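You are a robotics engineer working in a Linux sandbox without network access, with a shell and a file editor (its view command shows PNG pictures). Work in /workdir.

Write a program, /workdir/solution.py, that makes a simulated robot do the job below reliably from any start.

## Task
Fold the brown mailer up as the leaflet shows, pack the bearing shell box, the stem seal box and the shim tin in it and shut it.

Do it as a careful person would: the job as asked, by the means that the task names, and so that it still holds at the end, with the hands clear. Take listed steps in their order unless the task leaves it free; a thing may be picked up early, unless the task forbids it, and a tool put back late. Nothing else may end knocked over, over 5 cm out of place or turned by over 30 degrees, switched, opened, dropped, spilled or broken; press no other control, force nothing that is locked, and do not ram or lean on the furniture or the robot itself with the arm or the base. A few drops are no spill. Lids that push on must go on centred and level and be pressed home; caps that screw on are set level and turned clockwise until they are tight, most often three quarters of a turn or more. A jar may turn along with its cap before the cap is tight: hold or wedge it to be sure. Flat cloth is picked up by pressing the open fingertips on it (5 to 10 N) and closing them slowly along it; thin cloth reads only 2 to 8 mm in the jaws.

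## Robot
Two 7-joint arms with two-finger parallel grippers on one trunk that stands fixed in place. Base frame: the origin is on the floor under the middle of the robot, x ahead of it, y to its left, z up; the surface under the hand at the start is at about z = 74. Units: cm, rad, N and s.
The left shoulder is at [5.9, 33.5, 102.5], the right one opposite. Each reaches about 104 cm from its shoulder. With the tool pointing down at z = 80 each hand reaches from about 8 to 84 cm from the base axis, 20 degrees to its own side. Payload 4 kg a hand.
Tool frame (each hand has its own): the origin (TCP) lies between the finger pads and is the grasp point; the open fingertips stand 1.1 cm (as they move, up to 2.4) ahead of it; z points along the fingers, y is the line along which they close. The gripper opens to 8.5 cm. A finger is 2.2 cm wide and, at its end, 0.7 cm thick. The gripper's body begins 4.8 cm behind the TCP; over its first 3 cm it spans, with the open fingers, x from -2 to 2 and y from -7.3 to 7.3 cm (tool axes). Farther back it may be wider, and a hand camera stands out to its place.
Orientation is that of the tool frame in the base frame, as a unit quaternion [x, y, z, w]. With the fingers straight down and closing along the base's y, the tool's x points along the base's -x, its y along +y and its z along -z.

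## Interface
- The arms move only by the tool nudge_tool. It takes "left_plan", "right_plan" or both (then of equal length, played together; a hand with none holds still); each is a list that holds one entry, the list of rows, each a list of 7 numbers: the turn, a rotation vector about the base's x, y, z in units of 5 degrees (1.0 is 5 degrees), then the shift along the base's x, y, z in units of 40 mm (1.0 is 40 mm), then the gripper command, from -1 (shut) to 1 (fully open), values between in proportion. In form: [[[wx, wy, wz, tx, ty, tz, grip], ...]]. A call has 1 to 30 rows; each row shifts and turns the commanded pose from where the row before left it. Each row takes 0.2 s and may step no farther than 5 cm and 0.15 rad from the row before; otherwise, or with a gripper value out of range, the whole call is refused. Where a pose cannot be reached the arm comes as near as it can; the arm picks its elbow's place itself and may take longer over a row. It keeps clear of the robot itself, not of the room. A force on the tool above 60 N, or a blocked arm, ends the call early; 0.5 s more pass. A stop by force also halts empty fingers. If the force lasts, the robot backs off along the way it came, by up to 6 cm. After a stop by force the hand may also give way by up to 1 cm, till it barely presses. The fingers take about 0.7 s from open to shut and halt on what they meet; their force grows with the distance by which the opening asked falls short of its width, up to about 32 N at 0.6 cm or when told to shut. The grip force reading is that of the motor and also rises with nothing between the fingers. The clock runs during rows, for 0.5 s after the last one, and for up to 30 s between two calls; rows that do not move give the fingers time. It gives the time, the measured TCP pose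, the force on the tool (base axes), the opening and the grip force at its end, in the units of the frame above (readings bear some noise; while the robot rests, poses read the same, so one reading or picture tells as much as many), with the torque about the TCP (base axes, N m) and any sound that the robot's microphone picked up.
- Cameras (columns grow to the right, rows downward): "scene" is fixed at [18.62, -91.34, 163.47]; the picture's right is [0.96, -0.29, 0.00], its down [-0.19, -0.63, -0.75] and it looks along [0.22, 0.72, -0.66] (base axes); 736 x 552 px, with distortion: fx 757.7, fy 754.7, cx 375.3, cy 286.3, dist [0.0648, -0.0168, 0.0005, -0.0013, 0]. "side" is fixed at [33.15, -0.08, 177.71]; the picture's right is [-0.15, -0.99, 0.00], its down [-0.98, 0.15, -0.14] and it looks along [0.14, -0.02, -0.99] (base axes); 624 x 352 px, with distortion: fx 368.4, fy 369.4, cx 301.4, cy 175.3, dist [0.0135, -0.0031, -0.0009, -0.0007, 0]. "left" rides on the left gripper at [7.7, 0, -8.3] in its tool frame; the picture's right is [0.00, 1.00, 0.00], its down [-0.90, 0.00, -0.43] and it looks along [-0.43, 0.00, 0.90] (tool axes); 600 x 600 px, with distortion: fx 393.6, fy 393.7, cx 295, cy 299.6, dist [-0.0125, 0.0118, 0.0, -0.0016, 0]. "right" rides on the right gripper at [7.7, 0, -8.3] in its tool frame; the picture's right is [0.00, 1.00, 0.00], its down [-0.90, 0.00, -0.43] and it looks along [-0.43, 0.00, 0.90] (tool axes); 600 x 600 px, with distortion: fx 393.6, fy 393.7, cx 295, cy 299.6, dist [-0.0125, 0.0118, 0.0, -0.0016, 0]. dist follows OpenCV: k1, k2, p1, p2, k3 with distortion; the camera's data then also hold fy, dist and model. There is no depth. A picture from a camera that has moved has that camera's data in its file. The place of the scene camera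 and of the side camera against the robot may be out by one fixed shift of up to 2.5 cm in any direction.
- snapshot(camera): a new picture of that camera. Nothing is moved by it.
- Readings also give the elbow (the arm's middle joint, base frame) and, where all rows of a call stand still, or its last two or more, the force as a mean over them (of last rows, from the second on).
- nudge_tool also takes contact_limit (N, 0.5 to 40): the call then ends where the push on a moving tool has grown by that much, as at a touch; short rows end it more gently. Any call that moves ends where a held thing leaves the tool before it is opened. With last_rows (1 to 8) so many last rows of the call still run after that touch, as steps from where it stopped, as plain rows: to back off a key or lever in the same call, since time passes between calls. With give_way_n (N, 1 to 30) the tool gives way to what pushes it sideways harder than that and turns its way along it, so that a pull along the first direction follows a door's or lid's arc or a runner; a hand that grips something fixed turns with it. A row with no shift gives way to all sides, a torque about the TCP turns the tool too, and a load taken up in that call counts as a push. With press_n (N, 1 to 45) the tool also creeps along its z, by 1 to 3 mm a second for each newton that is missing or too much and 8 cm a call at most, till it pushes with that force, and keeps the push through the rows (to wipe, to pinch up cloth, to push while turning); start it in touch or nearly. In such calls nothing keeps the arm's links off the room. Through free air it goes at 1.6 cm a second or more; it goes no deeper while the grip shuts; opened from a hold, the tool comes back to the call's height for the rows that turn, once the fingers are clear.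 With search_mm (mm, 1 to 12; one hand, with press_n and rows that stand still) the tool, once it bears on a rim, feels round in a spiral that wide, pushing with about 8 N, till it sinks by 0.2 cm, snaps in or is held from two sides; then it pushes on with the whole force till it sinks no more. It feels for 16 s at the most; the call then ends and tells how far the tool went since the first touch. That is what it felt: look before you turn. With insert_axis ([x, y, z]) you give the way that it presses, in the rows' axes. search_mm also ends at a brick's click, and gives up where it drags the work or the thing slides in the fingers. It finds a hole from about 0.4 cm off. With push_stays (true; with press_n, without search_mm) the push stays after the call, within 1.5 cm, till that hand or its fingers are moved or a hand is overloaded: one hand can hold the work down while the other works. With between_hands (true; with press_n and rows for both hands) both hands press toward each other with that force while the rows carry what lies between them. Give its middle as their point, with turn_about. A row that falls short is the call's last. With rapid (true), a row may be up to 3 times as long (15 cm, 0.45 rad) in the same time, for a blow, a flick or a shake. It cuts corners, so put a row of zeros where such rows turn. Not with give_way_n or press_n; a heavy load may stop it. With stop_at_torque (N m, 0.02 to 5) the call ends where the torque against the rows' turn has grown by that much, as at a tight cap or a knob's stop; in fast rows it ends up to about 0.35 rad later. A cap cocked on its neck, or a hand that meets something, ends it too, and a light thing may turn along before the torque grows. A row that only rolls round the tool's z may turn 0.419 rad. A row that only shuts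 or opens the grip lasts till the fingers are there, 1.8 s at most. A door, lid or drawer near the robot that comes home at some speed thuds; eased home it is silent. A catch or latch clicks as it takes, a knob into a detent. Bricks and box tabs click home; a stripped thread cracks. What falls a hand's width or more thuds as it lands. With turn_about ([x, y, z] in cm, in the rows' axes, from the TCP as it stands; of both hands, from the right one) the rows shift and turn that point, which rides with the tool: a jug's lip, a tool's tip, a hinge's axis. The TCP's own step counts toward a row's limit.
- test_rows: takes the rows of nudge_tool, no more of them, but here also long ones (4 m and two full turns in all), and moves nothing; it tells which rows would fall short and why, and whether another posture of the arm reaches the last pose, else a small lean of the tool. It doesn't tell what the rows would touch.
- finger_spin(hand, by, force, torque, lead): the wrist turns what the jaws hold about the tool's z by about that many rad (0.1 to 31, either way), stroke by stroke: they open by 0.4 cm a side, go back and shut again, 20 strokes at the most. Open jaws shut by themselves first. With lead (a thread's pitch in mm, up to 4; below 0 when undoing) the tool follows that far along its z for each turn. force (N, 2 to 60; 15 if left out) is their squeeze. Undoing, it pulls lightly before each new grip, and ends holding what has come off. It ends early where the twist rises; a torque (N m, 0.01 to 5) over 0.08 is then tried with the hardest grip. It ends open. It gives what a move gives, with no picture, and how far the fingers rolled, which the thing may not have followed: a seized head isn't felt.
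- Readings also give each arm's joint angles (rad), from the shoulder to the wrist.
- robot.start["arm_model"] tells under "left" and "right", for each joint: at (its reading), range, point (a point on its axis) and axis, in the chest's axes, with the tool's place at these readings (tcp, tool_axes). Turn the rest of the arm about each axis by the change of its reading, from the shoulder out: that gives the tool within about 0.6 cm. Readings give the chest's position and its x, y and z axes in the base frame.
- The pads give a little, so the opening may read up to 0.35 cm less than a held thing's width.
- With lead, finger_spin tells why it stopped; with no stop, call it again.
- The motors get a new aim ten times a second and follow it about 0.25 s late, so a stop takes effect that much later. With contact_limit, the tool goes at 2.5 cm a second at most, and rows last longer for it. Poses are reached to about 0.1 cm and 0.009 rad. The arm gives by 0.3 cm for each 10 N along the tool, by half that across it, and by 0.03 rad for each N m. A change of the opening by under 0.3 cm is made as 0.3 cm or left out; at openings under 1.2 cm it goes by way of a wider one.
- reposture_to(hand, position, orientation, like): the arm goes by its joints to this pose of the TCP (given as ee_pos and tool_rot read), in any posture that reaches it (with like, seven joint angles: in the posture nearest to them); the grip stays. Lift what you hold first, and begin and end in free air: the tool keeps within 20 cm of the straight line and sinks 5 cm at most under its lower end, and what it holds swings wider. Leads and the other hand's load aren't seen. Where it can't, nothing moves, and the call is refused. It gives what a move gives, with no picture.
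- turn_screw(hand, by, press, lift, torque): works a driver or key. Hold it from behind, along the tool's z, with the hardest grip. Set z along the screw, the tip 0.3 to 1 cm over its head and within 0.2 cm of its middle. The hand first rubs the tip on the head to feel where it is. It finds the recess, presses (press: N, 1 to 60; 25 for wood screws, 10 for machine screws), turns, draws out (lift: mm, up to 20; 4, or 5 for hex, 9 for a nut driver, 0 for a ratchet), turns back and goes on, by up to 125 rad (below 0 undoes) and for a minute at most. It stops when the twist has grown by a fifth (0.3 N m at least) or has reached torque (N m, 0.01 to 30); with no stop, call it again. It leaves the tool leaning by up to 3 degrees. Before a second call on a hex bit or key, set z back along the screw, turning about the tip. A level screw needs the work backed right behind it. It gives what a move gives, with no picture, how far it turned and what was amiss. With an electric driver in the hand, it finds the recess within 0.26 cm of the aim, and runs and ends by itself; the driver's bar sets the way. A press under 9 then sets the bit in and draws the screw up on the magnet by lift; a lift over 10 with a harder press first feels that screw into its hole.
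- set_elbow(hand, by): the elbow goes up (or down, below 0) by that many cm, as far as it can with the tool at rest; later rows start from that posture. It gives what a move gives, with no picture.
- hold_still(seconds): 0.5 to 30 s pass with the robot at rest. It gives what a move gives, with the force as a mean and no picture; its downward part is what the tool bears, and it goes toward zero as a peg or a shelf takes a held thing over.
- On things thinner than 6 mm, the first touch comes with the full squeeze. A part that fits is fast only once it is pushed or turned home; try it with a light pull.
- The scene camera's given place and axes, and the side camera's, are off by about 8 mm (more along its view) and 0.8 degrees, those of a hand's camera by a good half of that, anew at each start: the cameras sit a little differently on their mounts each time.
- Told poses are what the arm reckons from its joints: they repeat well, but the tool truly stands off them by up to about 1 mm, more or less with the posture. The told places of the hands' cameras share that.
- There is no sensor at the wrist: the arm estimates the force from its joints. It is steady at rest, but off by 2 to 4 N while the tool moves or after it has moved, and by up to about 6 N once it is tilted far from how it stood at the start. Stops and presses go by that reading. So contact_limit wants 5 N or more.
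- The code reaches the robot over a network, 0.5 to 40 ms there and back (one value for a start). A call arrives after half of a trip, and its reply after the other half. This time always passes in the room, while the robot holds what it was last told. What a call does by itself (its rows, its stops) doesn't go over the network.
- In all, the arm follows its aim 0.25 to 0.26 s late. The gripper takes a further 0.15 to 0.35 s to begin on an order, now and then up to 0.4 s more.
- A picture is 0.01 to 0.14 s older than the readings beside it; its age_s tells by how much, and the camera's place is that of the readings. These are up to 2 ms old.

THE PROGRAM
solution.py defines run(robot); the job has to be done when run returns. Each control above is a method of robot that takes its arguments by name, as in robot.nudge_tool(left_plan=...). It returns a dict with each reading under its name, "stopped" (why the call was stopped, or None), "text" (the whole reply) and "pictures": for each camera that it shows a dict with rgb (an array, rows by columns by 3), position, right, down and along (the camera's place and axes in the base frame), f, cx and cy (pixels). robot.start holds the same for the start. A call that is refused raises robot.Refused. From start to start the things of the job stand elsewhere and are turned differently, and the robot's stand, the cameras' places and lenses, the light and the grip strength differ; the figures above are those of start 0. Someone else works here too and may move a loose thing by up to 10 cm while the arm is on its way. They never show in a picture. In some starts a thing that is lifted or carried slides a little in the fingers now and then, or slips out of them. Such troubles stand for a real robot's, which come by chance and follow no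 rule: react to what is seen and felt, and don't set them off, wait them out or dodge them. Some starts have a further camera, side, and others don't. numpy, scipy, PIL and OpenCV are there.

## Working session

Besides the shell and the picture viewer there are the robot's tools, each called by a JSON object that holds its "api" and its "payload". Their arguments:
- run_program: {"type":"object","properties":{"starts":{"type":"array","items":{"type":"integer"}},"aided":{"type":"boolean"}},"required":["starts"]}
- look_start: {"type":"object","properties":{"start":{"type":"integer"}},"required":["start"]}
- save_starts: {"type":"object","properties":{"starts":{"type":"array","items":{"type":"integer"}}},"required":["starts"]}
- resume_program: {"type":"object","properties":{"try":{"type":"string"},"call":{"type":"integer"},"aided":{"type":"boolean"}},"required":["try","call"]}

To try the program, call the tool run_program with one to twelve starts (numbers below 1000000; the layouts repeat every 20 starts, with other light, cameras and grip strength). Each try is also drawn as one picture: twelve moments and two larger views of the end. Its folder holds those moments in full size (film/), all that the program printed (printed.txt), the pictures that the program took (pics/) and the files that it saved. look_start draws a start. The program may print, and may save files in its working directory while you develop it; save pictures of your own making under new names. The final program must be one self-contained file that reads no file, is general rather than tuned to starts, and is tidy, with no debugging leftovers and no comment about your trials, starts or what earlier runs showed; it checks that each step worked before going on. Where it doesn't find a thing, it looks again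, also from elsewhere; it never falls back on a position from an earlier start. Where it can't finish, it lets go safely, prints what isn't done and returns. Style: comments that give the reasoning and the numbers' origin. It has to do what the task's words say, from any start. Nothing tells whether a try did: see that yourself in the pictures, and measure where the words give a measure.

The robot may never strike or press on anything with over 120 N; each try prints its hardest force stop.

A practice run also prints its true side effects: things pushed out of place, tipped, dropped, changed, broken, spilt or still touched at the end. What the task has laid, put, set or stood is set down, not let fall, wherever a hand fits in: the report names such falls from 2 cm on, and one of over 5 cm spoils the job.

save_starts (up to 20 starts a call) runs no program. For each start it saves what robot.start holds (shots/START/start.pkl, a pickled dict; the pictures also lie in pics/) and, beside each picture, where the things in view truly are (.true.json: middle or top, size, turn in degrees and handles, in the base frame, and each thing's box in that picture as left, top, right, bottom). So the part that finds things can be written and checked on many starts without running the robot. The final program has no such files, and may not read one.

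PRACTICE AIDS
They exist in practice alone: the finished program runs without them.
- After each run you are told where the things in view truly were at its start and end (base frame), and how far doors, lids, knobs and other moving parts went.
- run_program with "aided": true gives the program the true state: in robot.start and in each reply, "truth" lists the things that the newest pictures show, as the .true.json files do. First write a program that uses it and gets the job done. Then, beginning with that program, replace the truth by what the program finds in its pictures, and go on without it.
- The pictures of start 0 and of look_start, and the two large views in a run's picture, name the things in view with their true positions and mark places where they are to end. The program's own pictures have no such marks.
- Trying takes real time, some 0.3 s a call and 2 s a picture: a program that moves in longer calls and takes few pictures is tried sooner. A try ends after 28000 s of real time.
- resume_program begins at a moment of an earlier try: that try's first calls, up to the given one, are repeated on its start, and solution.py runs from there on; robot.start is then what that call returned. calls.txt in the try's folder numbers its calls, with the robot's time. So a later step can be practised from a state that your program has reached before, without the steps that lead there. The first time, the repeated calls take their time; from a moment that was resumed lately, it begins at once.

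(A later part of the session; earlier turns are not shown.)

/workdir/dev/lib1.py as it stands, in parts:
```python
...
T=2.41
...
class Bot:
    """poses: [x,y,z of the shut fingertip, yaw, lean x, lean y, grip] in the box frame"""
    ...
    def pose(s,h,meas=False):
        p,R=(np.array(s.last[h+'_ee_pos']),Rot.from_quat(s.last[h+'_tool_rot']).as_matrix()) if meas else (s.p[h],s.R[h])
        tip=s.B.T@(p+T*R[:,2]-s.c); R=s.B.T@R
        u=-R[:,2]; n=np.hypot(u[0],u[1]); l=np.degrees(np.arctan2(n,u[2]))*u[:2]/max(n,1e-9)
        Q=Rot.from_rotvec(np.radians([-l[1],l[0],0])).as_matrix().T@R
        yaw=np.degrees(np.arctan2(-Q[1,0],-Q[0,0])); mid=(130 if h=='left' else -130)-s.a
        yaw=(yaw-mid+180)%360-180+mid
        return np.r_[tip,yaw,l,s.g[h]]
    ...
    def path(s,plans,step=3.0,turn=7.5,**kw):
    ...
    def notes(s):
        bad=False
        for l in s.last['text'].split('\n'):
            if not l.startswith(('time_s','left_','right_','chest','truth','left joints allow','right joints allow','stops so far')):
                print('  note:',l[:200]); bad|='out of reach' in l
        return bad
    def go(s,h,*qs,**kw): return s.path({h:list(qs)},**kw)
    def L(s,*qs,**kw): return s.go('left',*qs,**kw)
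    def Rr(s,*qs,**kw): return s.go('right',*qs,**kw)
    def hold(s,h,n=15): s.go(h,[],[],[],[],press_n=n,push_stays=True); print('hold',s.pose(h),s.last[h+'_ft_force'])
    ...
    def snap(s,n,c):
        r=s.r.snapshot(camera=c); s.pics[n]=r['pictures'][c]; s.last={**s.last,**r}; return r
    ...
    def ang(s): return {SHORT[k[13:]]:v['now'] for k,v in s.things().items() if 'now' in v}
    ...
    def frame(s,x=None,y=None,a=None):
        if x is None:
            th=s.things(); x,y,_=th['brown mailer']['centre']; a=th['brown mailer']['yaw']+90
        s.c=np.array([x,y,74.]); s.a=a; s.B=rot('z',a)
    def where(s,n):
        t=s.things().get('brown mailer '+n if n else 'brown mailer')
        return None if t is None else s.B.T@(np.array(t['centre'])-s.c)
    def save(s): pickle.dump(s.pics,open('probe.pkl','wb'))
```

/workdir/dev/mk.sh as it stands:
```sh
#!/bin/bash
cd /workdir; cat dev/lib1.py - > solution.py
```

View /workdir/dev/a.png

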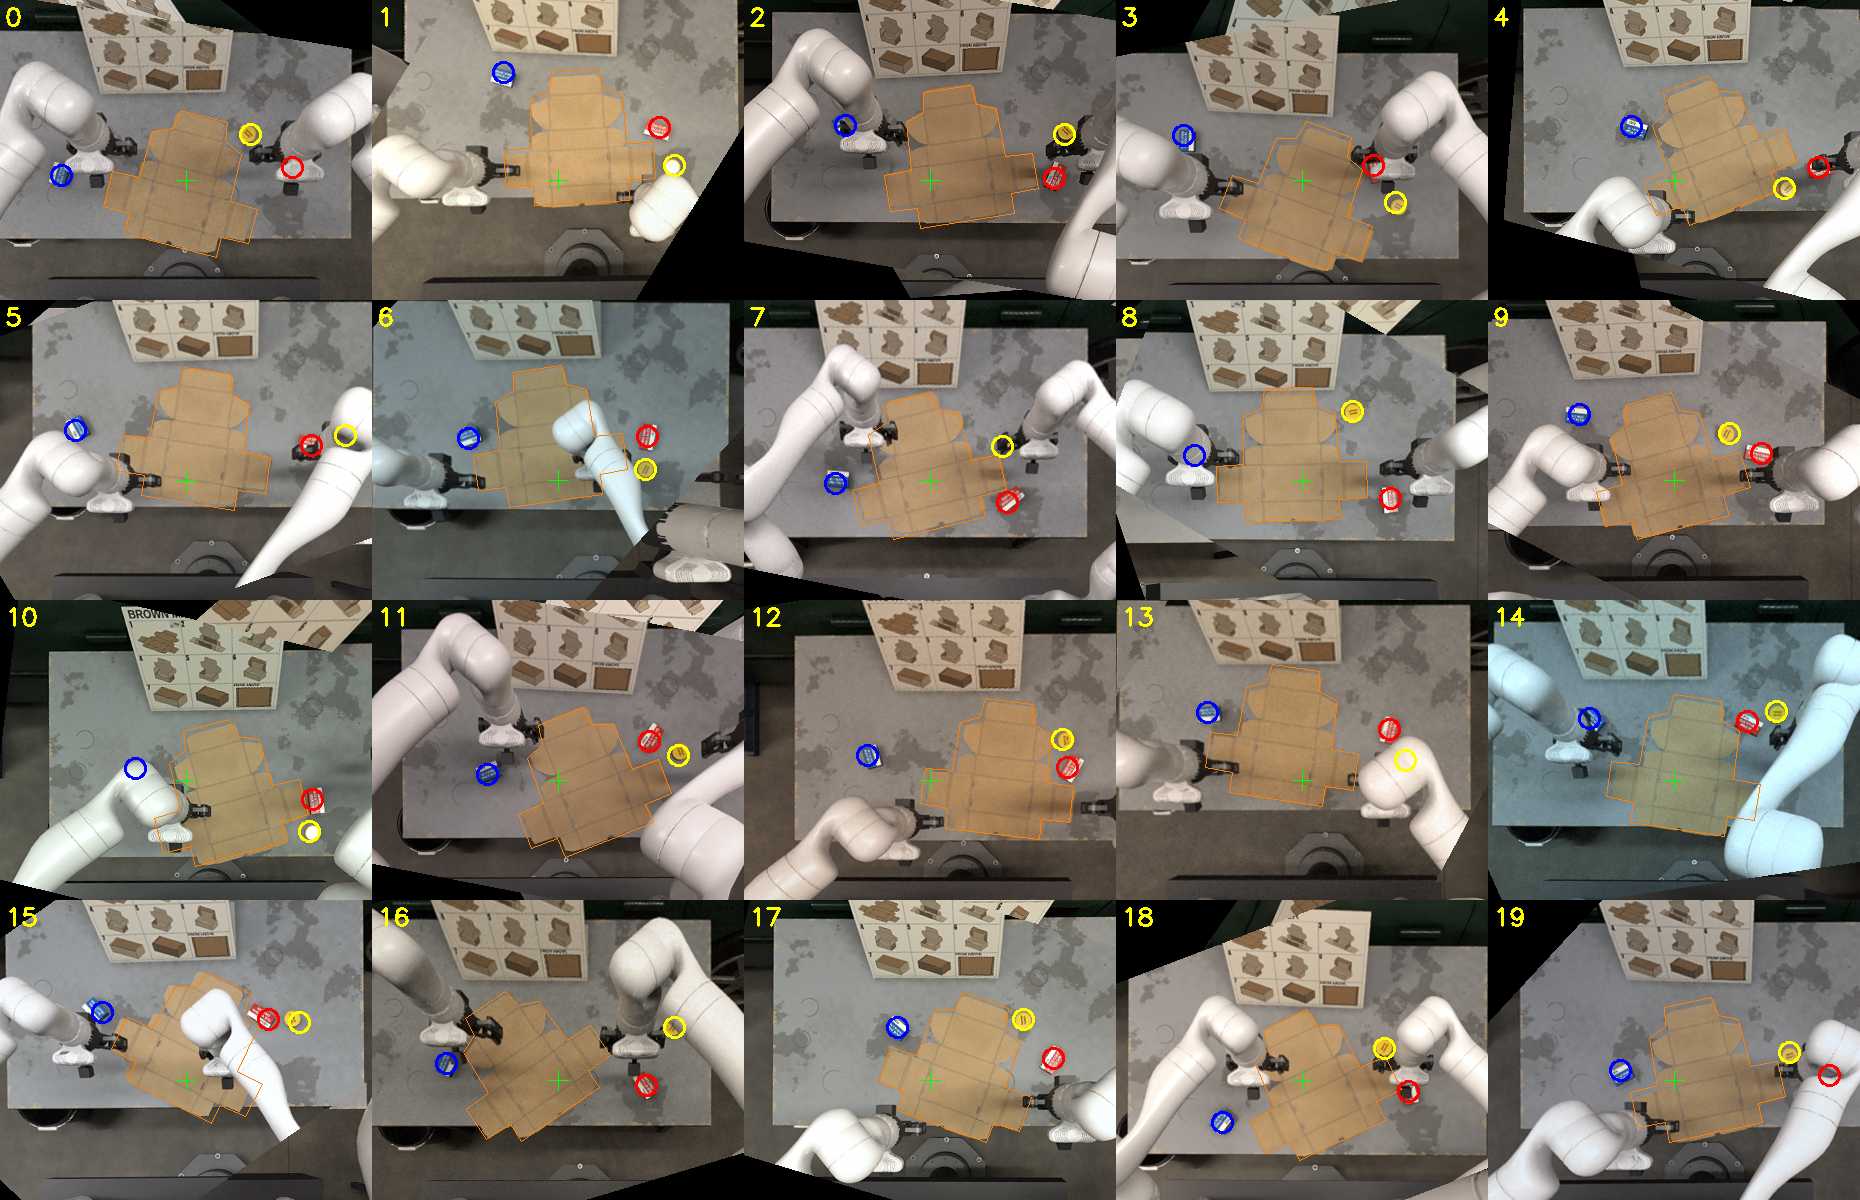

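```bash
cd /workdir; dev/mk.sh <<'E'
def run(robot):
    b=Bot(robot); b.frame(49.3,3.4,1.9)
    b.path({'right':[[4,-14,22,-90,0,0,-1]],'left':[[-10,8,22,0,0,0,-1]]})
    b.snap('s0','side')
    b.L([-16,4,8])
    b.Rr([4,3,.6,None,5,0]); b.hold('right',25)
    for yaw,g,off,z0,push,ln in ((0,-1,1.1,0,.5,0),(0,-1,1.1,0,.9,0),(0,-1,1.1,0,.9,4),(90,-1,.75,0,.5,0),(90,-1,.75,0,.9,0),(90,1,-4.25,-1.3,.5,-4),(90,1,-4.25,-1.3,.9,-4)):
        x0=b.where('')[0]-13.07-off
        if g>0: z0+=4.25*np.sin(np.radians(-ln))
        b.L([x0-.7,3,2.5],[x0-.7,3,2.5,yaw,ln,0,g],[],[],[x0-.7,3,z0+.5])
        b.L([None,None,z0-.3],step=.15,contact_limit=6); z=b.pose('left',1)[2]
        b.L([None,None,z+.02])
        b.L([x0+.5],step=.2,contact_limit=6); x=b.pose('left',1)[0]
        b.L([x+push]); out='yaw %d g %d push %.1f ln %d z %.2f x %.2f N %.0f:'%(yaw,g,push,ln,z-z0,x-x0,-(b.B.T@b.last['left_ft_force'])[0])
        z=b.pose('left',1)[2]
        for dz in (.3,.7,1.2):
            b.L([x+push+dz*dz/14,3,z+dz],step=.25); f=b.B.T@b.last['left_ft_force']
            out+=' | up %.2f card %.2f N %.0f %.0f'%(b.pose('left',1)[2]-z,6.92*np.sin(np.radians(b.ang()['F'])),-f[0],f[2])
        b.L([x-.7]); print(out,'set',b.ang()['F'])
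    b.save()
E
```

```text
(no output)
```

{"api": "run_program", "payload": {"starts": [8], "aided": true}}

```text
start 8: the program ran to its end; ended at 84 s after 68 calls; force stops 0; side effects: mailer is still touched; picture: runs/020_start8/film.png
truly, at the start (base frame, cm): brown mailer middle [49.3, 3.4, 74.1], turned -88.0 degrees; bearing shell box middle [43.7, -29.4, 74.8], turned -174.0 degrees; brown mailer inside top [49.7, 3.4, 74.3], turned -88.0 degrees; stem seal box middle [58.2, 35.8, 74.8], turned 175.0 degrees; shim tin middle [72.9, -16.8, 74.8], turned -79.0 degrees; brown mailer right inner wall middle [50.0, -17.9, 74.2], turned to 0.0 degrees (shut 90.0, open 0.0); brown mailer right wall top middle [49.8, -14.2, 74.2], turned to 0.0 degrees (shut 90.0, open 0.0); brown mailer right outer wall middle [49.7, -10.4, 74.1], turned to -0.0 degrees (shut 90.0, open 0.0); brown mailer right front ear middle [40.2, -9.7, 74.2], turned to -0.0 degrees (shut 90.0, open 0.0); brown mailer left inner wall middle [48.6, 24.7, 74.1], turned to 0.0 degrees (shut 90.0, open 0.0); brown mailer left wall top middle [48.7, 21.0, 74.1], turned to 0.0 degrees (shut 90.0, open 0.0); brown mailer left outer wall middle [48.8, 17.2, 74.1], turned to -0.0 degrees (shut 90.0, open 0.0); brown mailer right back ear middle [59.2, -9.1, 74.1], turned to 0.0 degrees (shut 90.0, open 0.0); brown mailer left back ear middle [58.3, 16.4, 74.1], turned to 0.0 degrees (shut 90.0, open 0.0); brown mailer left front ear middle [39.4, 15.8, 74.1], turned to -0.0 degrees (shut 90.0, open 0.0); brown mailer left lid wing middle [68.0, 15.8, 74.1], turned to 0.0 degrees (shut 90.0, open 0.0)
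truly, at the end (base frame, cm): brown mailer middle [49.8, 3.6, 74.1], turned -89.0 degrees; bearing shell box middle [43.7, -29.4, 74.8], turned -174.0 degrees; brown mailer inside top [50.2, 3.6, 74.3], turned -89.0 degrees; stem seal box middle [58.2, 35.8, 74.8], turned 175.0 degrees; shim tin middle [72.9, -16.8, 74.8], turned -79.0 degrees; brown mailer front wall middle [40.2, 3.4, 74.2], turned to -0.0 degrees (shut 90.0, open 0.0); brown mailer back wall middle [59.4, 3.9, 74.1], turned to 0.0 degrees (shut 90.0, open 0.0); brown mailer left front ear middle [40.0, 16.1, 74.1], turned to 0.0 degrees (shut 90.0, open 0.0); brown mailer left back ear middle [58.9, 16.6, 74.2], turned to 0.0 degrees (shut 90.0, open 0.0); brown mailer left outer wall middle [49.4, 17.4, 74.2], turned to 0.0 degrees (shut 90.0, open 0.0); brown mailer left wall top middle [49.3, 21.2, 74.2], turned to -0.0 degrees (shut 90.0, open 0.0); brown mailer lid middle [68.8, 4.1, 74.2], turned to 0.0 degrees (shut 90.0, open 0.0); brown mailer right front ear middle [40.6, -9.4, 74.2], turned to -0.0 degrees (shut 90.0, open 0.0); brown mailer right back ear middle [59.6, -8.9, 74.2], turned to 0.0 degrees (shut 90.0, open 0.0); brown mailer left lid wing middle [68.6, 15.9, 74.2], turned to 0.0 degrees (shut 90.0, open 0.0); brown mailer right outer wall middle [50.1, -10.2, 74.2], turned to 0.0 degrees (shut 90.0, open 0.0)
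truly, parts that move: brown mailer right inner wall turns from 90 (shut) to 0 (open) degrees: 0 at the start, 0 to 0 on the way, 0 at the end; brown mailer right wall top turns from 90 (shut) to 0 (open) degrees: 0 at the start, 0 to 0 on the way, 0 at the end; brown mailer right outer wall turns from 90 (shut) to 0 (open) degrees: -0 at the start, -0 to 0.1 on the way, 0 at the end; brown mailer right front ear turns from 90 (shut) to 0 (open) degrees: -0 at the start, -0 to -0 on the way, -0 at the end; brown mailer left inner wall turns from 90 (shut) to 0 (open) degrees: 0 at the start, 0 to 0 on the way, -0 at the end; brown mailer left wall top turns from 90 (shut) to 0 (open) degrees: 0 at the start, 0 to 0 on the way, -0 at the end; brown mailer left outer wall turns from 90 (shut) to 0 (open) degrees: -0 at the start, -0 to 0.1 on the way, 0 at the end; brown mailer right back ear turns from 90 (shut) to 0 (open) degrees: 0 at the start, 0 to 0 on the way, 0 at the end
ow 6 (left hand): the force on the tool changed by as much as was asked; the commanded pose now lies on the row's line, as far along as the tool got
yaw 0 g -1 push 0.9 ln 0 z -0.01 x -0.00 N 12: | up 0.04 card 0.04 N 12 -0 | up 0.48 card 0.47 N 12 -2 | up 0.92 card 0.92 N 11 -2 set -0.0
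  note: stopped in row 5 (left hand): the force on the tool changed by as much as was asked; the commanded pose now lies on the row's line, as far along as the tool got
  note: stopped in row 6 (left hand): the force on the tool changed by as much as was asked; the commanded pose now lies on the row's line, as far along as the tool got
yaw 0 g -1 push 0.9 ln 4 z 0.10 x -0.03 N 14: | up 0.16 card 0.16 N 13 -2 | up 0.52 card 0.52 N 14 -2 | up 1.04 card 1.05 N 14 -2 set -0.0
  note: stopped in row 6 (left hand): the force on the tool changed by as much as was asked; the commanded pose now lies on the row's line, as far along as the tool got
yaw 90 g -1 push 0.5 ln 0 z 0.04 x 0.16 N 8: | up 0.09 card 0.08 N 7 -2 | up 0.55 card 0.55 N 8 -2 | up 0.99 card 0.99 N 7 -4 set -0.0
  note: stopped in row 6 (left hand): the force on the tool changed by as much as was asked; the commanded pose now lies on the row's line, as far along as the tool got
  note: stopped in row 7 (left hand): the force on the tool changed by as much as was asked; the commanded pose now lies on the row's line, as far along as the tool got
yaw 90 g -1 push 0.9 ln 0 z 0.00 x 0.14 N 12: | up 0.19 card 0.18 N 11 -1 | up 0.59 card 0.58 N 11 -1 | up 0.99 card 1.01 N 12 -2 set -0.0
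  note: stopped in row 6 (left hand): the force on the tool changed by as much as was asked; the commanded pose now lies on the row's line, as far along as the tool got
  note: stopped in row 6 (left hand): the force on the tool changed by as much as was asked; the commanded pose now lies on the row's line, as far along as the tool got
yaw 90 g 1 push 0.5 ln -4 z 0.07 x 0.13 N 10: | up 0.18 card 0.16 N 9 -2 | up 0.60 card 0.55 N 10 -3 | up 1.06 card 1.05 N 10 -3 set -0.0
  note: stopped in row 6 (left hand): the force on the tool changed by as much as was asked; the commanded pose now lies on the row's line, as far along as the tool got
  note: stopped in row 6 (left hand): the force on the tool changed by as much as was asked; the commanded pose now lies on the row's line, as far along as the tool got
yaw 90 g 1 push 0.9 ln -4 z 0.07 x 0.13 N 13: | up 0.11 card 0.11 N 13 -0 | up 0.47 card 0.48 N 12 -1 | up 0.98 card 0.99 N 13 -2 set -0.0
```

```bash
cd /workdir; sed -i "s/'stops so far')/'stops so far','stopped in row')/; s/        return bad$/        if s.last['stopped'] and 'as much as was asked' not in s.last['stopped']: print('  STOP',s.last['stopped'][:150])\n        return bad/" dev/lib1.py; dev/mk.sh <<'E'
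def run(robot):
    b=Bot(robot); b.frame(49.3,3.4,1.9)
    b.path({'right':[[4,-14,22,-90,0,0,-1]],'left':[[-10,8,22,0,0,0,-1]]})
    b.snap('s0','side')
    b.L([-16,4,8])
    b.Rr([4,3,.6,None,5,0]); b.hold('right',25)
    for yaw,g,off,z0,push,ln in ((0,-1,1.1,0,.6,0),(0,-1,1.1,0,.9,0),(90,-1,.75,0,.9,0)):
        x0=b.where('')[0]-13.07-off
        b.L([x0-.7,3,2.5],[x0-.7,3,2.5,yaw,ln,0,g],[],[],[x0-.7,3,z0+.5])
        b.L([None,None,z0-.3],step=.15,contact_limit=6); z=b.pose('left',1)[2]
        b.L([None,None,z+.02])
        b.L([x0+.5],step=.2,contact_limit=6); x=b.pose('left',1)[0]
        b.L([x+push]); print('yaw %d g %d push %.1f ln %d z %.2f x %.2f N %.0f:'%(yaw,g,push,ln,z-z0,x-x0,-(b.B.T@b.last['left_ft_force'])[0]))
        z=b.pose('left',1)[2]
        for a in (4,8,12,16,20,25,30,40,50,60):
            t=np.radians(a); r=6.92-push
            b.L([x+6.92-r*np.cos(t),3,z+r*np.sin(t)],step=.25); f=b.B.T@b.last['left_ft_force']; F=b.ang()['F']; t=np.radians(F)
            q=b.pose('left',1)
            print(a,'F %.1f dz %.2f dx %.2f N %.0f %.0f'%(F,q[2]-z-6.92*np.sin(t)-.15*(1-np.cos(t)),q[0]-x-6.92*(1-np.cos(t))+.15*np.sin(t)-(b.where('')[0]-(x0+13.07+off)),-f[0],f[2]))
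            if F<a-12: break
        b.L([x-.7]); print('set',b.ang()['F'])
        if b.ang()['F']>10: break
    b.save()
E
```

```text
(no output)
```

{"api": "run_program", "payload": {"starts": [8], "aided": true}}

```text
start 8: the program ran to its end; ended at 45 s after 36 calls; force stops 0; side effects: mailer is still touched; picture: runs/021_start8/film.png
truly, at the start (base frame, cm): brown mailer middle [49.3, 3.4, 74.1], turned -88.0 degrees; bearing shell box middle [43.7, -29.4, 74.8], turned -174.0 degrees; brown mailer inside top [49.7, 3.4, 74.3], turned -88.0 degrees; stem seal box middle [58.2, 35.8, 74.8], turned 175.0 degrees; shim tin middle [72.9, -16.8, 74.8], turned -79.0 degrees; brown mailer right inner wall middle [50.0, -17.9, 74.2], turned to 0.0 degrees (shut 90.0, open 0.0); brown mailer right wall top middle [49.8, -14.2, 74.2], turned to 0.0 degrees (shut 90.0, open 0.0); brown mailer right outer wall middle [49.7, -10.4, 74.1], turned to -0.0 degrees (shut 90.0, open 0.0); brown mailer right front ear middle [40.2, -9.7, 74.2], turned to -0.0 degrees (shut 90.0, open 0.0); brown mailer left inner wall middle [48.6, 24.7, 74.1], turned to 0.0 degrees (shut 90.0, open 0.0); brown mailer left wall top middle [48.7, 21.0, 74.1], turned to 0.0 degrees (shut 90.0, open 0.0); brown mailer left outer wall middle [48.8, 17.2, 74.1], turned to -0.0 degrees (shut 90.0, open 0.0); brown mailer right back ear middle [59.2, -9.1, 74.1], turned to 0.0 degrees (shut 90.0, open 0.0); brown mailer left back ear middle [58.3, 16.4, 74.1], turned to 0.0 degrees (shut 90.0, open 0.0); brown mailer left front ear middle [39.4, 15.8, 74.1], turned to -0.0 degrees (shut 90.0, open 0.0); brown mailer left lid wing middle [68.0, 15.8, 74.1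], turned to 0.0 degrees (shut 90.0, open 0.0)
truly, at the end (base frame, cm): brown mailer middle [49.7, 3.6, 74.1], turned -88.0 degrees; bearing shell box middle [43.7, -29.4, 74.8], turned -174.0 degrees; brown mailer inside top [50.1, 3.6, 74.3], turned -88.0 degrees; stem seal box middle [58.2, 35.8, 74.8], turned 175.0 degrees; shim tin middle [72.9, -16.8, 74.8], turned -79.0 degrees; brown mailer back wall middle [59.3, 3.8, 74.1], turned to 0.0 degrees (shut 90.0, open 0.0); brown mailer front wall middle [40.1, 3.3, 74.2], turned to -0.0 degrees (shut 90.0, open 0.0); brown mailer left back ear middle [58.8, 16.6, 74.2], turned to 0.0 degrees (shut 90.0, open 0.0); brown mailer left outer wall middle [49.3, 17.4, 74.2], turned to 0.0 degrees (shut 90.0, open 0.0); brown mailer left front ear middle [39.8, 16.1, 74.2], turned to 0.0 degrees (shut 90.0, open 0.0); brown mailer left wall top middle [49.2, 21.1, 74.2], turned to -0.0 degrees (shut 90.0, open 0.0); brown mailer lid middle [68.7, 4.1, 74.2], turned to -0.0 degrees (shut 90.0, open 0.0); brown mailer right front ear middle [40.5, -9.4, 74.2], turned to 0.0 degrees (shut 90.0, open 0.0); brown mailer right back ear middle [59.5, -8.9, 74.2], turned to 0.0 degrees (shut 90.0, open 0.0); brown mailer left lid wing middle [68.4, 15.9, 74.2], turned to 0.0 degrees (shut 90.0, open 0.0); brown mailer right outer wall middle [50.0, -10.2, 74.2], turned to 0.1 degrees (shut 90.0, open 0.0)
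truly, parts that move: brown mailer right inner wall turns from 90 (shut) to 0 (open) degrees: 0 at the start, 0 to 0 on the way, 0 at the end; brown mailer right wall top turns from 90 (shut) to 0 (open) degrees: 0 at the start, 0 to 0 on the way, 0 at the end; brown mailer right outer wall turns from 90 (shut) to 0 (open) degrees: -0 at the start, -0 to 0.1 on the way, 0.1 at the end; brown mailer right front ear turns from 90 (shut) to 0 (open) degrees: -0 at the start, -0 to -0 on the way, 0 at the end; brown mailer left inner wall turns from 90 (shut) to 0 (open) degrees: 0 at the start, 0 to 0 on the way, -0 at the end; brown mailer left wall top turns from 90 (shut) to 0 (open) degrees: 0 at the start, 0 to 0 on the way, -0 at the end; brown mailer left outer wall turns from 90 (shut) to 0 (open) degrees: -0 at the start, -0 to -0 on the way, 0 at the end; brown mailer right back ear turns from 90 (shut) to 0 (open) degrees: 0 at the start, 0 to 0 on the way, 0 at the end
hold [  3.96   3.08   0.22 -90.03   4.46   0.01  -1.  ] [-3.6, -4.6, 24.0]
yaw 0 g -1 push 0.6 ln 0 z -0.02 x -0.01 N 9:
4 F 3.6 dz 0.01 dx 0.01 N 8 -3
8 F 0.3 dz 0.94 dx 0.50 N 1 -1
12 F 0.3 dz 1.39 dx 0.57 N 1 -1
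16 F 0.3 dz 1.86 dx 0.70 N 2 -1
set 0.3
yaw 0 g -1 push 0.9 ln 0 z -0.01 x 0.01 N 12:
4 F 2.4 dz 0.01 dx 0.02 N 11 -1
8 F 6.2 dz 0.00 dx 0.07 N 10 -2
12 F 9.5 dz -0.01 dx 0.05 N 11 -2
16 F 12.6 dz -0.00 dx 0.06 N 11 -3
20 F 0.0 dz 2.06 dx 0.97 N 1 -2
set 0.0
yaw 90 g -1 push 0.9 ln 0 z 0.03 x 0.36 N 3:
4 F -0.0 dz 0.27 dx 0.81 N 1 -2
8 F -0.0 dz 0.68 dx 0.85 N 0 -1
12 F -0.0 dz 1.11 dx 0.95 N 0 -1
16 F -0.0 dz 1.55 dx 1.02 N 1 -2
set -0.0
```

```bash
mkdir -p /workdir/src; cd /workdir/src; cat > a_motion.py <<'E'
import numpy as np
import cv2
from scipy.spatial.transform import Rotation

LEFT, RIGHT = 1, -1              # a hand is named by the sign of y on its side
NAME = {LEFT: 'left', RIGHT: 'right'}
TABLE = 74.0
TIP = 2.41                       # the shut fingertips stand this far ahead of the TCP
SHUT, OPEN = 0.0, 8.5
X, Y, Z = np.eye(3)


class Failed(Exception):
    """A step could not be done or did not hold."""


def vec(*v):
    return np.array(v, float)


def sin(deg):
    return np.sin(np.radians(deg))


def cos(deg):
    return np.cos(np.radians(deg))


def turn(axis, deg):
    return Rotation.from_rotvec(np.radians(deg) * np.asarray(axis, float)).as_matrix()


def leaning(lean_x, lean_y):
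    return Rotation.from_rotvec(np.radians([-lean_y, lean_x, 0])).as_matrix()


def attitude(yaw, lean_x=0.0, lean_y=0.0):
    """Tool axes of a hand that points down, is turned by yaw (0: its camera faces the robot)
    and then leans its wrist by so many degrees towards +x and +y."""
    return leaning(lean_x, lean_y) @ turn(Z, yaw) @ np.diag([-1.0, 1.0, -1.0])


def attitude_angles(axes, hand):
    """Inverse of attitude(). The wrist's range is a full turn about 130 degrees inwards."""
    up = -axes[:, 2]
    flat = max(np.hypot(up[0], up[1]), 1e-9)
    lean = np.degrees(np.arctan2(flat, up[2])) * up[:2] / flat
    camera = leaning(*lean).T @ axes[:, 0]
    yaw = np.degrees(np.arctan2(-camera[1], -camera[0]))
    return vec((yaw - 130 * hand + 180) % 360 - 180 + 130 * hand, *lean)


class Pose:
    """Where the shut fingertips are (or would be), the tool's axes and the jaws' opening."""

    def __init__(self, tip, axes, gap=SHUT):
        self.tip, self.axes, self.gap = np.array(tip, float), axes, gap

    def shifted(self, by):
        return Pose(self.tip + by, self.axes, self.gap)

    def backed(self, by):
        return self.shifted(-by * self.axes[:, 2])

    def opened(self, gap):
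        return Pose(self.tip, self.axes, gap)

    def turned(self, point, axis, deg):
        rot = turn(axis, deg)
        return Pose(point + rot @ (self.tip - point), rot @ self.axes, self.gap)

    def mirrored(self, side):
        """Poses are written for the left side; this gives them for the side asked."""
        flip = np.diag([1.0, side, 1.0])
        return Pose(flip @ self.tip, flip @ self.axes @ flip, self.gap)


def pose(x, y, z, yaw=0.0, lean_x=0.0, lean_y=0.0, gap=SHUT):
    return Pose((x, y, z), attitude(yaw, lean_x, lean_y), gap)


class Frame:
    """A place on the table: origin on the table top, turned by yaw about the vertical."""

    def __init__(self, x, y, yaw, z=TABLE):
        self.origin, self.yaw, self.rot = vec(x, y, z), yaw, turn(Z, yaw)

    def point(self, p):
        return self.origin + np.asarray(p, float) @ self.rot.T

    def local(self, p):
        return (np.asarray(p, float) - self.origin) @ self.rot

    def __call__(self, p, side=LEFT):
        p = p.mirrored(side)
        return Pose(self.point(p.tip), self.rot @ p.axes, p.gap)


# Corners of the shut fingertips in tool axes: 2.2 by 1.5 cm at the end, 2.7 thick from 0.6 cm up.
TIP_CORNERS = np.array([(x, s * y, z) for x in (-1.1, 1.1) for s in (-1, 1) for y, z in ((.75, 0), (1.35, -.6))])


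def touching(point, normal, axes):
    """The pose at which the shut fingertips just touch a card whose middle plane passes through point."""
    return Pose(point + normal * (.15 + np.max(-TIP_CORNERS @ axes.T @ normal)), axes)


class Arms:
    """Turns lists of poses into rows for nudge_tool and keeps track of what was commanded."""

    def __init__(self, robot):
        self.robot, self.reply = robot, robot.start
        self.aim = {hand: self.measured(hand) for hand in NAME}

    def read(self, hand, what):
        return np.array(self.reply[NAME[hand] + '_' + what], float)

    def gap(self, hand):
        return float(self.read(hand, 'finger_gap'))

    def measured(self, hand, gap=None):
        axes = Rotation.from_quat(self.read(hand, 'tool_rot')).as_matrix()
        if gap is None:
            gap = min(OPEN, self.gap(hand)) if self.gap(hand) > .6 else SHUT
        return Pose(self.read(hand, 'ee_pos') + TIP * axes[:, 2], axes, gap)

    def move(self, plans, step=3.0, swing=7.5, **options):
        """Takes each hand through its poses, all in step, at most step cm and swing degrees a row
        (0.2 s). Returns whether the move was cut short by a touch."""
        rows, ends = {hand: [] for hand in plans}, {hand: [] for hand in plans}
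        at = {hand: self.aim[hand] for hand in plans}
        for i in range(max(len(plan) for plan in plans.values())):
            legs = {}
            for hand, plan in plans.items():
                goal = plan[min(i, len(plan) - 1)]
                start, end = (np.r_[p.tip, attitude_angles(p.axes, hand)] for p in (at[hand], goal))
                legs[hand] = start, end - start, goal.gap
            count = max(max(np.linalg.norm(d[:3]) / step, np.linalg.norm(d[3:]) / swing) for _, d, _ in legs.values())
            count = max(1, int(np.ceil(count - 1e-6)))
            for hand, (start, change, gap) in legs.items():
                for k in range(1, count + 1):
                    old, new = at[hand], pose(*(start + change * k / count), gap)
                    spin = Rotation.from_matrix(new.axes @ old.axes.T).as_rotvec()
                    shift = new.backed(TIP).tip - old.backed(TIP).tip
                    rows[hand].append(np.r_[np.degrees(spin) / 5, shift / 4, 2 * gap / OPEN - 1].tolist())
                    ends[hand].append(new)
                    at[hand] = new
        for first in range(0, len(rows[hand]), 30):
            self.reply = self.robot.nudge_tool(
                **{NAME[hand] + '_plan': [rows[hand][first:first + 30]] for hand in plans}, **options)
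            short = 'out of reach' in self.reply['text']
            cut = short or bool(self.reply['stopped'])
            for hand in plans:
                self.aim[hand] = ends[hand][first:first + 30][-1]
                if cut or 'press_n' in options:
                    self.aim[hand] = self.measured(hand, self.aim[hand].gap)
            if short:
                raise Failed('a pose was out of reach')
            if cut:
                if 'contact_limit' not in options:
                    raise Failed('a move was stopped: ' + self.reply['stopped'])
                return True
        return False

    def go(self, hand, *poses, **options):
        return self.move({hand: list(poses)}, **options)

    def grip(self, hand, gap):
        self.go(hand, *[self.aim[hand].opened(gap)] * 4)
        return self.gap(hand)

    def press(self, hand, newtons=24):
        """Bears down and keeps doing so while the other hand works."""
        self.go(hand, *[self.aim[hand]] * 4, press_n=newtons, push_stays=True)

    def wait(self, seconds):
        self.reply = self.robot.hold_still(seconds=seconds)
E
cat > z_dev.py <<'E'

# ---------------------------------------------------------------- dev aids
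import pickle
np.set_printoptions(precision=2,suppress=True,linewidth=200)
SHORT={'front wall':'F','back wall':'B','lid':'Lid','tuck flap':'T','left front ear':'lfe','right front ear':'rfe','left back ear':'lbe','right back ear':'rbe',
 'left outer wall':'lo','right outer wall':'ro','left wall top':'lt','right wall top':'rt','left inner wall':'li','right inner wall':'ri','left lid wing':'lw','right lid wing':'rw'}
class Dev:
    def __init__(s,robot):
        s.r=robot; s.pics={}; s.th={}; s.fresh={}; s.last=robot.start; s.start=robot.start; s.Refused=robot.Refused; s.keep(robot.start)
    def keep(s,r):
        t=r.get('truth') or []
        if isinstance(t,dict): t=t['things']
        s.fresh={x['name']:x for x in t}; s.th.update(s.fresh); s.last={**s.last,**r}
        for l in r['text'].split('\n'):
            if not l.startswith(('time_s','left_','right_','chest','truth','left joints allow','right joints allow','stops so far')) and 'as much as was asked' not in l and r is not s.start:
                print('  note:',l[:230])
        return r
    def __getattr__(s,n):
        f=getattr(s.r,n)
        return lambda **kw: s.keep(f(**kw))
    def snap(s,n,c): s.pics[n]=s.snapshot(camera=c)['pictures'][c]
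    def ang(s): return {SHORT[k[13:]]:v['now'] for k,v in s.fresh.items() if 'now' in v}
    def frame(s):
        m=s.th['brown mailer']; a=m['yaw']+90
        for n,sg in (('front wall',1),('back wall',1),('left outer wall',0),('right outer wall',0)):
            t=s.fresh.get('brown mailer '+n)
            if t:
                b=np.degrees(np.arctan2(t['axis'][1],t['axis'][0])); b=(b-a+45)%90-45+a; a=(a+b)/2; break
        return Frame(m['centre'][0],m['centre'][1],a)
    def show(s,tag,fr=None):
        m=s.fresh.get('brown mailer'); w=''
        if m: w='%s %.0f t%s'%(np.array(m['centre'])-[0,0,74] if fr is None else fr.local(m['centre']),m['yaw']+90-(fr.yaw if fr else 0),m['tilt'])
        print(tag,'t=%.0f'%s.last['time_s'],w,' '.join('%s=%.0f'%(k,v) for k,v in sorted(s.ang().items()) if abs(v)>=1.5),
              '| L',np.round(s.last['left_ft_force']).astype(int),'R',np.round(s.last['right_ft_force']).astype(int))
    def where(s,n):
        t=s.fresh.get('brown mailer '+n); return None if t is None else np.array(t['centre'])
    def save(s): pickle.dump(s.pics,open('probe.pkl','wb'))
def run(robot):
    global D
    D=Dev(robot)
    try: test(Job(D))
    except Failed as e: print('FAILED',e); D.show('at fail')
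    finally: D.save()
E
cat > c_job.py <<'E'


# The blank, in its own frame: origin under the floor's middle, x towards the lid, y to the left.
HALF_X, HALF_Y = 6.15, 10.32     # the floor's creases
WALL = 6.92                      # from a floor crease to the wall's top
CARD = .3


class Job:
    def __init__(self, robot):
        self.robot, self.arms = robot, Arms(robot)
        self.box = None

    def look(self):
        D.snap('look', 'side')
        self.box = D.frame()

    def front_wall(self):
        arms = self.arms
        # The end of the wall that is nearer to the table's edge is lifted, by the hand on that side.
        hand = LEFT if self.box.yaw > 0 else RIGHT
        box, holder = self.box, -hand
        lean = -18
        axes = attitude(90, lean)
        up, face = -axes[:, 2], vec(cos(lean), 0, -sin(lean))
        hinge = vec(-HALF_X, 4, CARD / 2)

        def pushing(angle, inside=0.0):
            along, outward = vec(-cos(angle), 0, sin(angle)), vec(-sin(angle), 0, -cos(angle))
            if angle < 90 + lean:
                return Pose(hinge + WALL * along + .15 * outward - 2 * up + (inside - 1.35) * face, axes)
            return touching(hinge + 5.2 * along, outward, axes)

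        hold = pose(3.5, 3, CARD, 90, 8)
        arms.move({hand: [box(pushing(0, -.5).backed(14), hand)], holder: [box(hold.backed(12), holder)]})
        arms.go(holder, box(hold.backed(.4), holder))
        for _ in range(6):
            arms.go(hand, box(pushing(0, -.5).backed(3.5), hand))
            blocked = arms.go(hand, box(pushing(0, -.5), hand), step=.5, contact_limit=8)
            print('probe',blocked,arms.measured(hand).tip)
            drag = -X * (2.5 if blocked else 1.5)
            arms.go(hand, arms.aim[hand].backed(3 * blocked), arms.aim[hand].backed(3 * blocked).shifted(drag))
            arms.press(holder, 8)
            arms.go(holder, arms.aim[holder].shifted(drag), step=.5, press_n=8)
            box = Frame(*(box.origin + drag)[:2], box.yaw)
            D.show('dragged',box)
            if not blocked:
                break
        arms.press(holder)
        self.look(); box=self.box
        arms.go(hand, box(pushing(0, .4), hand), step=.3); D.show('touch',box)
        for aa in ((5,10,15,20),(30,40,50,60),range(70,146,15)):
            arms.go(hand, *[box(pushing(a, .4), hand) for a in aa], step=.8); D.show('%d'%aa[-1],box)
        arms.go(hand, box(pushing(148), hand), step=.8); D.show('148',box)
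        arms.wait(5); D.show('held',box)
        arms.go(hand, *[box(pushing(a), hand) for a in (130, 110, 90, 75)], step=1.5)
        arms.move({h: [arms.aim[h].backed(14)] for h in NAME})
        D.show('done',box)
E
cat > ../dev/mk.sh <<'E'
#!/bin/bash
cd /workdir; cat src/a_*.py src/b_*.py src/c_*.py src/z_dev.py - 2>/dev/null > solution.py; python3 -m py_compile solution.py
E
../dev/mk.sh <<'E'
def test(j):
    j.look(); j.front_wall(); j.look()
E
```

```text
(no output)
```

{"api": "run_program", "payload": {"starts": [10,13], "aided": true}}

```text
start 10: the program ran to its end; ended at 2 s after 2 calls; force stops 0; side effects: none; picture: runs/022_start10/film.png
truly, at the start (base frame, cm): brown mailer middle [37.9, -15.1, 74.1], turned -75.0 degrees; bearing shell box middle [43.6, -42.1, 74.8], turned 7.0 degrees; brown mailer inside top [38.2, -15.0, 74.3], turned -75.0 degrees; stem seal box middle [53.8, 16.7, 74.8], turned -77.0 degrees; shim tin middle [32.9, -41.0, 74.8], turned 71.0 degrees; brown mailer left outer wall middle [34.3, -1.8, 74.1], turned to 0.0 degrees (shut 90.0, open 0.0); brown mailer left wall top middle [33.3, 1.9, 74.1], turned to 0.0 degrees (shut 90.0, open 0.0); brown mailer left back ear middle [43.7, -0.3, 74.1], turned to 0.0 degrees (shut 90.0, open 0.0); brown mailer left inner wall middle [32.3, 5.5, 74.1], turned to 0.0 degrees (shut 90.0, open 0.0); brown mailer left front ear middle [25.4, -5.2, 74.1], turned to -0.0 degrees (shut 90.0, open 0.0); brown mailer back wall middle [47.1, -12.6, 74.1], turned to 0.0 degrees (shut 90.0, open 0.0); brown mailer left lid wing middle [53.2, 1.3, 74.1], turned to 0.0 degrees (shut 90.0, open 0.0); brown mailer front wall middle [28.6, -17.6, 74.1],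 turned to 0.0 degrees (shut 90.0, open 0.0); brown mailer lid middle [56.2, -10.1, 74.1], turned to -0.0 degrees (shut 90.0, open 0.0); brown mailer right inner wall middle [43.4, -35.7, 74.1], turned to 0.0 degrees (shut 90.0, open 0.0); brown mailer right wall top middle [42.4, -32.1, 74.1], turned to 0.0 degrees (shut 90.0, open 0.0)
truly, at the end (base frame, cm): brown mailer middle [37.9, -15.1, 74.1], turned -75.0 degrees; bearing shell box middle [43.6, -42.1, 74.8], turned 7.0 degrees; brown mailer inside top [38.2, -15.0, 74.3], turned -75.0 degrees; stem seal box middle [53.8, 16.7, 74.8], turned -77.0 degrees; shim tin middle [32.9, -41.0, 74.8], turned 71.0 degrees; brown mailer left front ear middle [25.4, -5.2, 74.1], turned to -0.0 degrees (shut 90.0, open 0.0); brown mailer front wall middle [28.6, -17.6, 74.1], turned to 0.0 degrees (shut 90.0, open 0.0); brown mailer right inner wall middle [43.4, -35.7, 74.1], turned to 0.0 degrees (shut 90.0, open 0.0); brown mailer right wall top middle [42.4, -32.1, 74.1], turned to 0.0 degrees (shut 90.0, open 0.0); brown mailer left outer wall middle [34.3, -1.8, 74.1], turned to 0.0 degrees (shut 90.0, open 0.0); brown mailer right outer wall middle [41.4, -28.4, 74.1], turned to 0.0 degrees (shut 90.0, open 0.0); brown mailer right back ear middle [50.3, -24.9, 74.1], turned to 0.0 degrees (shut 90.0, open 0.0); brown mailer left wall top middle [33.3, 1.9, 74.1], turned to 0.0 degrees (shut 90.0, open 0.0); brown mailer left inner wall middle [32.3, 5.5, 74.1], turned to 0.0 degrees (shut 90.0, open 0.0); brown mailer right front ear middle [32.0, -29.9, 74.1], turned to 0.0 degrees (shut 90.0, open 0.0); brown mailer left back ear middle [43.7, -0.3, 74.1], turned to 0.0 degrees (shut 90.0, open 0.0)
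truly, parts that move: brown mailer left outer wall turns from 90 (shut) to 0 (open) degrees: 0 at the start, 0 to 0 on the way, 0 at the end; brown mailer left wall top turns from 90 (shut) to 0 (open) degrees: 0 at the start, 0 to 0 on the way, 0 at the end; brown mailer left back ear turns from 90 (shut) to 0 (open) degrees: 0 at the start, 0 to 0 on the way, 0 at the end; brown mailer left inner wall turns from 90 (shut) to 0 (open) degrees: 0 at the start, 0 to 0 on the way, 0 at the end; brown mailer left front ear turns from 90 (shut) to 0 (open) degrees: -0 at the start, -0 to -0 on the way, -0 at the end; brown mailer back wall turns from 90 (shut) to 0 (open) degrees: 0 at the start, 0 to 0 on the way, 0 at the end; brown mailer left lid wing turns from 90 (shut) to 0 (open) degrees: 0 at the start, 0 to 0 on the way, 0 at the end; brown mailer front wall turns from 90 (shut) to 0 (open) degrees: 0 at the start, 0 to 0 on the way, 0 at the end
  note: taken
  note: right hand out of reach, approached as far as the arm can: row 8 (row 8: the arm would meet the other arm; short by 0.7 cm and 0.017 rad)
FAILED a pose was out of reach
at fail t=2 [ 37.9 -15.1   0.1] 15 t0  | L [2 0 1] R [-1  0  0]

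start 13: the program ran to its end; ended at 37 s after 24 calls; force stops 0; side effects: none; picture: runs/022_start13/film.png
truly, at the start (base frame, cm): brown mailer middle [56.3, 6.7, 74.1], turned -99.0 degrees; bearing shell box middle [66.8, -29.2, 74.8], turned 166.0 degrees; brown mailer inside top [56.7, 6.7, 74.3], turned -99.0 degrees; stem seal box middle [72.5, 31.4, 74.8], turned -86.0 degrees; shim tin middle [56.4, -34.4, 74.8], turned -159.0 degrees; brown mailer left front ear middle [48.9, 20.8, 74.1], turned to -0.0 degrees (shut 90.0, open 0.0); brown mailer left outer wall middle [58.4, 20.4, 74.1], turned to 0.0 degrees (shut 90.0, open 0.0); brown mailer front wall middle [46.8, 8.2, 74.1], turned to 0.0 degrees (shut 90.0, open 0.0); brown mailer left wall top middle [59.0, 24.1, 74.1], turned to 0.0 degrees (shut 90.0, open 0.0); brown mailer left inner wall middle [59.5, 27.8, 74.1], turned to 0.0 degrees (shut 90.0, open 0.0); brown mailer right inner wall middle [53.1, -14.3, 74.1], turned to 0.0 degrees (shut 90.0, open 0.0); brown mailer left back ear middle [67.6, 17.9, 74.1], turned to 0.0 degrees (shut 90.0, open 0.0); brown mailer right wall top middle [53.6, -10.7, 74.1], turned to 0.0 degrees (shut 90.0, open 0.0); brown mailer back wall middle [65.8, 5.3, 74.1], turned to -0.0 degrees (shut 90.0, open 0.0); brown mailer right outer wall middle [54.2, -6.9, 74.1], turned to 0.0 degrees (shut 90.0, open 0.0); brown mailer right front ear middle [45.0, -4.4, 74.1], turned to -0.0 degrees (shut 90.0, open 0.0)
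truly, at the end (base frame, cm): brown mailer middle [54.2, 6.7, 74.1], turned -98.0 degrees; bearing shell box middle [66.8, -29.2, 74.8], turned 166.0 degrees; brown mailer inside top [54.6, 6.6, 74.3], turned -98.0 degrees; stem seal box middle [72.5, 31.4, 74.8], turned -86.0 degrees; shim tin middle [56.4, -34.4, 74.8], turned -159.0 degrees; brown mailer back wall middle [63.7, 5.3, 74.2], turned to 0.0 degrees (shut 90.0, open 0.0); brown mailer left outer wall middle [56.2, 20.3, 74.2], turned to 0.0 degrees (shut 90.0, open 0.0); brown mailer left back ear middle [65.4, 18.0, 74.2], turned to 0.0 degrees (shut 90.0, open 0.0); brown mailer front wall middle [44.7, 8.0, 74.2], turned to 0.0 degrees (shut 90.0, open 0.0); brown mailer left wall top middle [56.7, 24.1, 74.2], turned to -0.0 degrees (shut 90.0, open 0.0); brown mailer lid middle [73.1, 4.0, 74.2], turned to -0.0 degrees (shut 90.0, open 0.0); brown mailer left front ear middle [46.6, 20.6, 74.2], turned to 0.0 degrees (shut 90.0, open 0.0); brown mailer right back ear middle [61.8, -7.3, 74.2], turned to 0.0 degrees (shut 90.0, open 0.0); brown mailer right front ear middle [43.1, -4.6, 74.2], turned to -0.0 degrees (shut 90.0, open 0.0); brown mailer right outer wall middle [52.3, -7.0, 74.2], turned to 0.0 degrees (shut 90.0, open 0.0); brown mailer left lid wing middle [74.8, 15.7, 74.2], turned to 0.0 degrees (shut 90.0, open 0.0)
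truly, parts that move: brown mailer left front ear turns from 90 (shut) to 0 (open) degrees: -0 at the start, -0 to -0 on the way, 0 at the end; brown mailer left outer wall turns from 90 (shut) to 0 (open) degrees: 0 at the start, 0 to 0 on the way, 0 at the end; brown mailer front wall turns from 90 (shut) to 0 (open) degrees: 0 at the start, 0 to 0 on the way, 0 at the end; brown mailer left wall top turns from 90 (shut) to 0 (open) degrees: 0 at the start, 0 to 0 on the way, -0 at the end; brown mailer left inner wall turns from 90 (shut) to 0 (open) degrees: 0 at the start, 0 to 0 on the way, -0 at the end; brown mailer right inner wall turns from 90 (shut) to 0 (open) degrees: 0 at the start, 0 to 0 on the way, 0 at the end; brown mailer left back ear turns from 90 (shut) to 0 (open) degrees: 0 at the start, 0 to 0 on the way, 0 at the end; brown mailer right wall top turns from 90 (shut) to 0 (open) degrees: 0 at the start, 0 to 0 on the way, -0 at the end
  note: taken
probe True [40.76  5.04 74.12]
dragged t=11 [1.38 0.21 0.1 ] 1 t0  | L [ 4 -1  7] R [ 0  0 -1]
probe False [39.02  5.08 71.55]
dragged t=17 [1.98 0.31 0.1 ] 1 t0  | L [ 3 -1  8] R [ 0 -1  0]
  note: taken
touch t=21 [0.  0.  0.1] 0 t0  | L [-1  2 24] R [-23  -1   1]
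20 t=22 [0.  0.  0.1] 0 t0  | L [-1  2 23] R [-20   0 -10]
60 t=24 [0.  0.  0.1] 0 t0  | L [-1  2 24] R [ 0 -1 -1]
145 t=28 [0.  0.  0.1] 0 t0  | L [-1  2 24] R [ 0  0 -1]
148 t=28 [0.  0.  0.1] 0 t0  | L [-1  2 24] R [ 0  1 -2]
held t=34 [0.  0.  0.1] 0 t0  | L [-1  2 24] R [ 0  1 -2]
done t=38 [-0.1  -0.01  0.1 ] 0 t0  | L [ 0 -1  0] R [ 0  0 -1]
  note: taken
```

```bash
cd /workdir; sed -i "s/'stops so far'))/'stops so far','taken'))/" src/z_dev.py; dev/mk.sh <<'E'
def test(j):
    j.look(); A=j.arms; box=j.box; h=LEFT; sg=-1
    for gap,n,st,ln in ((0,8,.5,8),(0,8,.5,0),(0,15,.5,0),(0,4,.5,0),(0,8,.2,0),(8.5,8,.5,0),(8.5,15,.5,0),(8.5,4,.5,0)):
        p=pose(2,2,.5-1.3*(gap>1),90,ln,0,gap)
        A.go(h,box(p.backed(3)),box(p.backed(3)),box(p)); A.press(h,n)
        a=A.measured(h).tip; c=j.box.origin
        A.go(h,A.aim[h].shifted(sg*3*X),step=st,press_n=n); j.look()
        print(gap,n,st,ln,'hand',A.measured(h).tip-a,'card',j.box.origin-c,j.box.yaw,A.read(h,'ft_force')); sg=-sg
        A.go(h,A.aim[h].backed(3))
E
```

```text
(no output)
```

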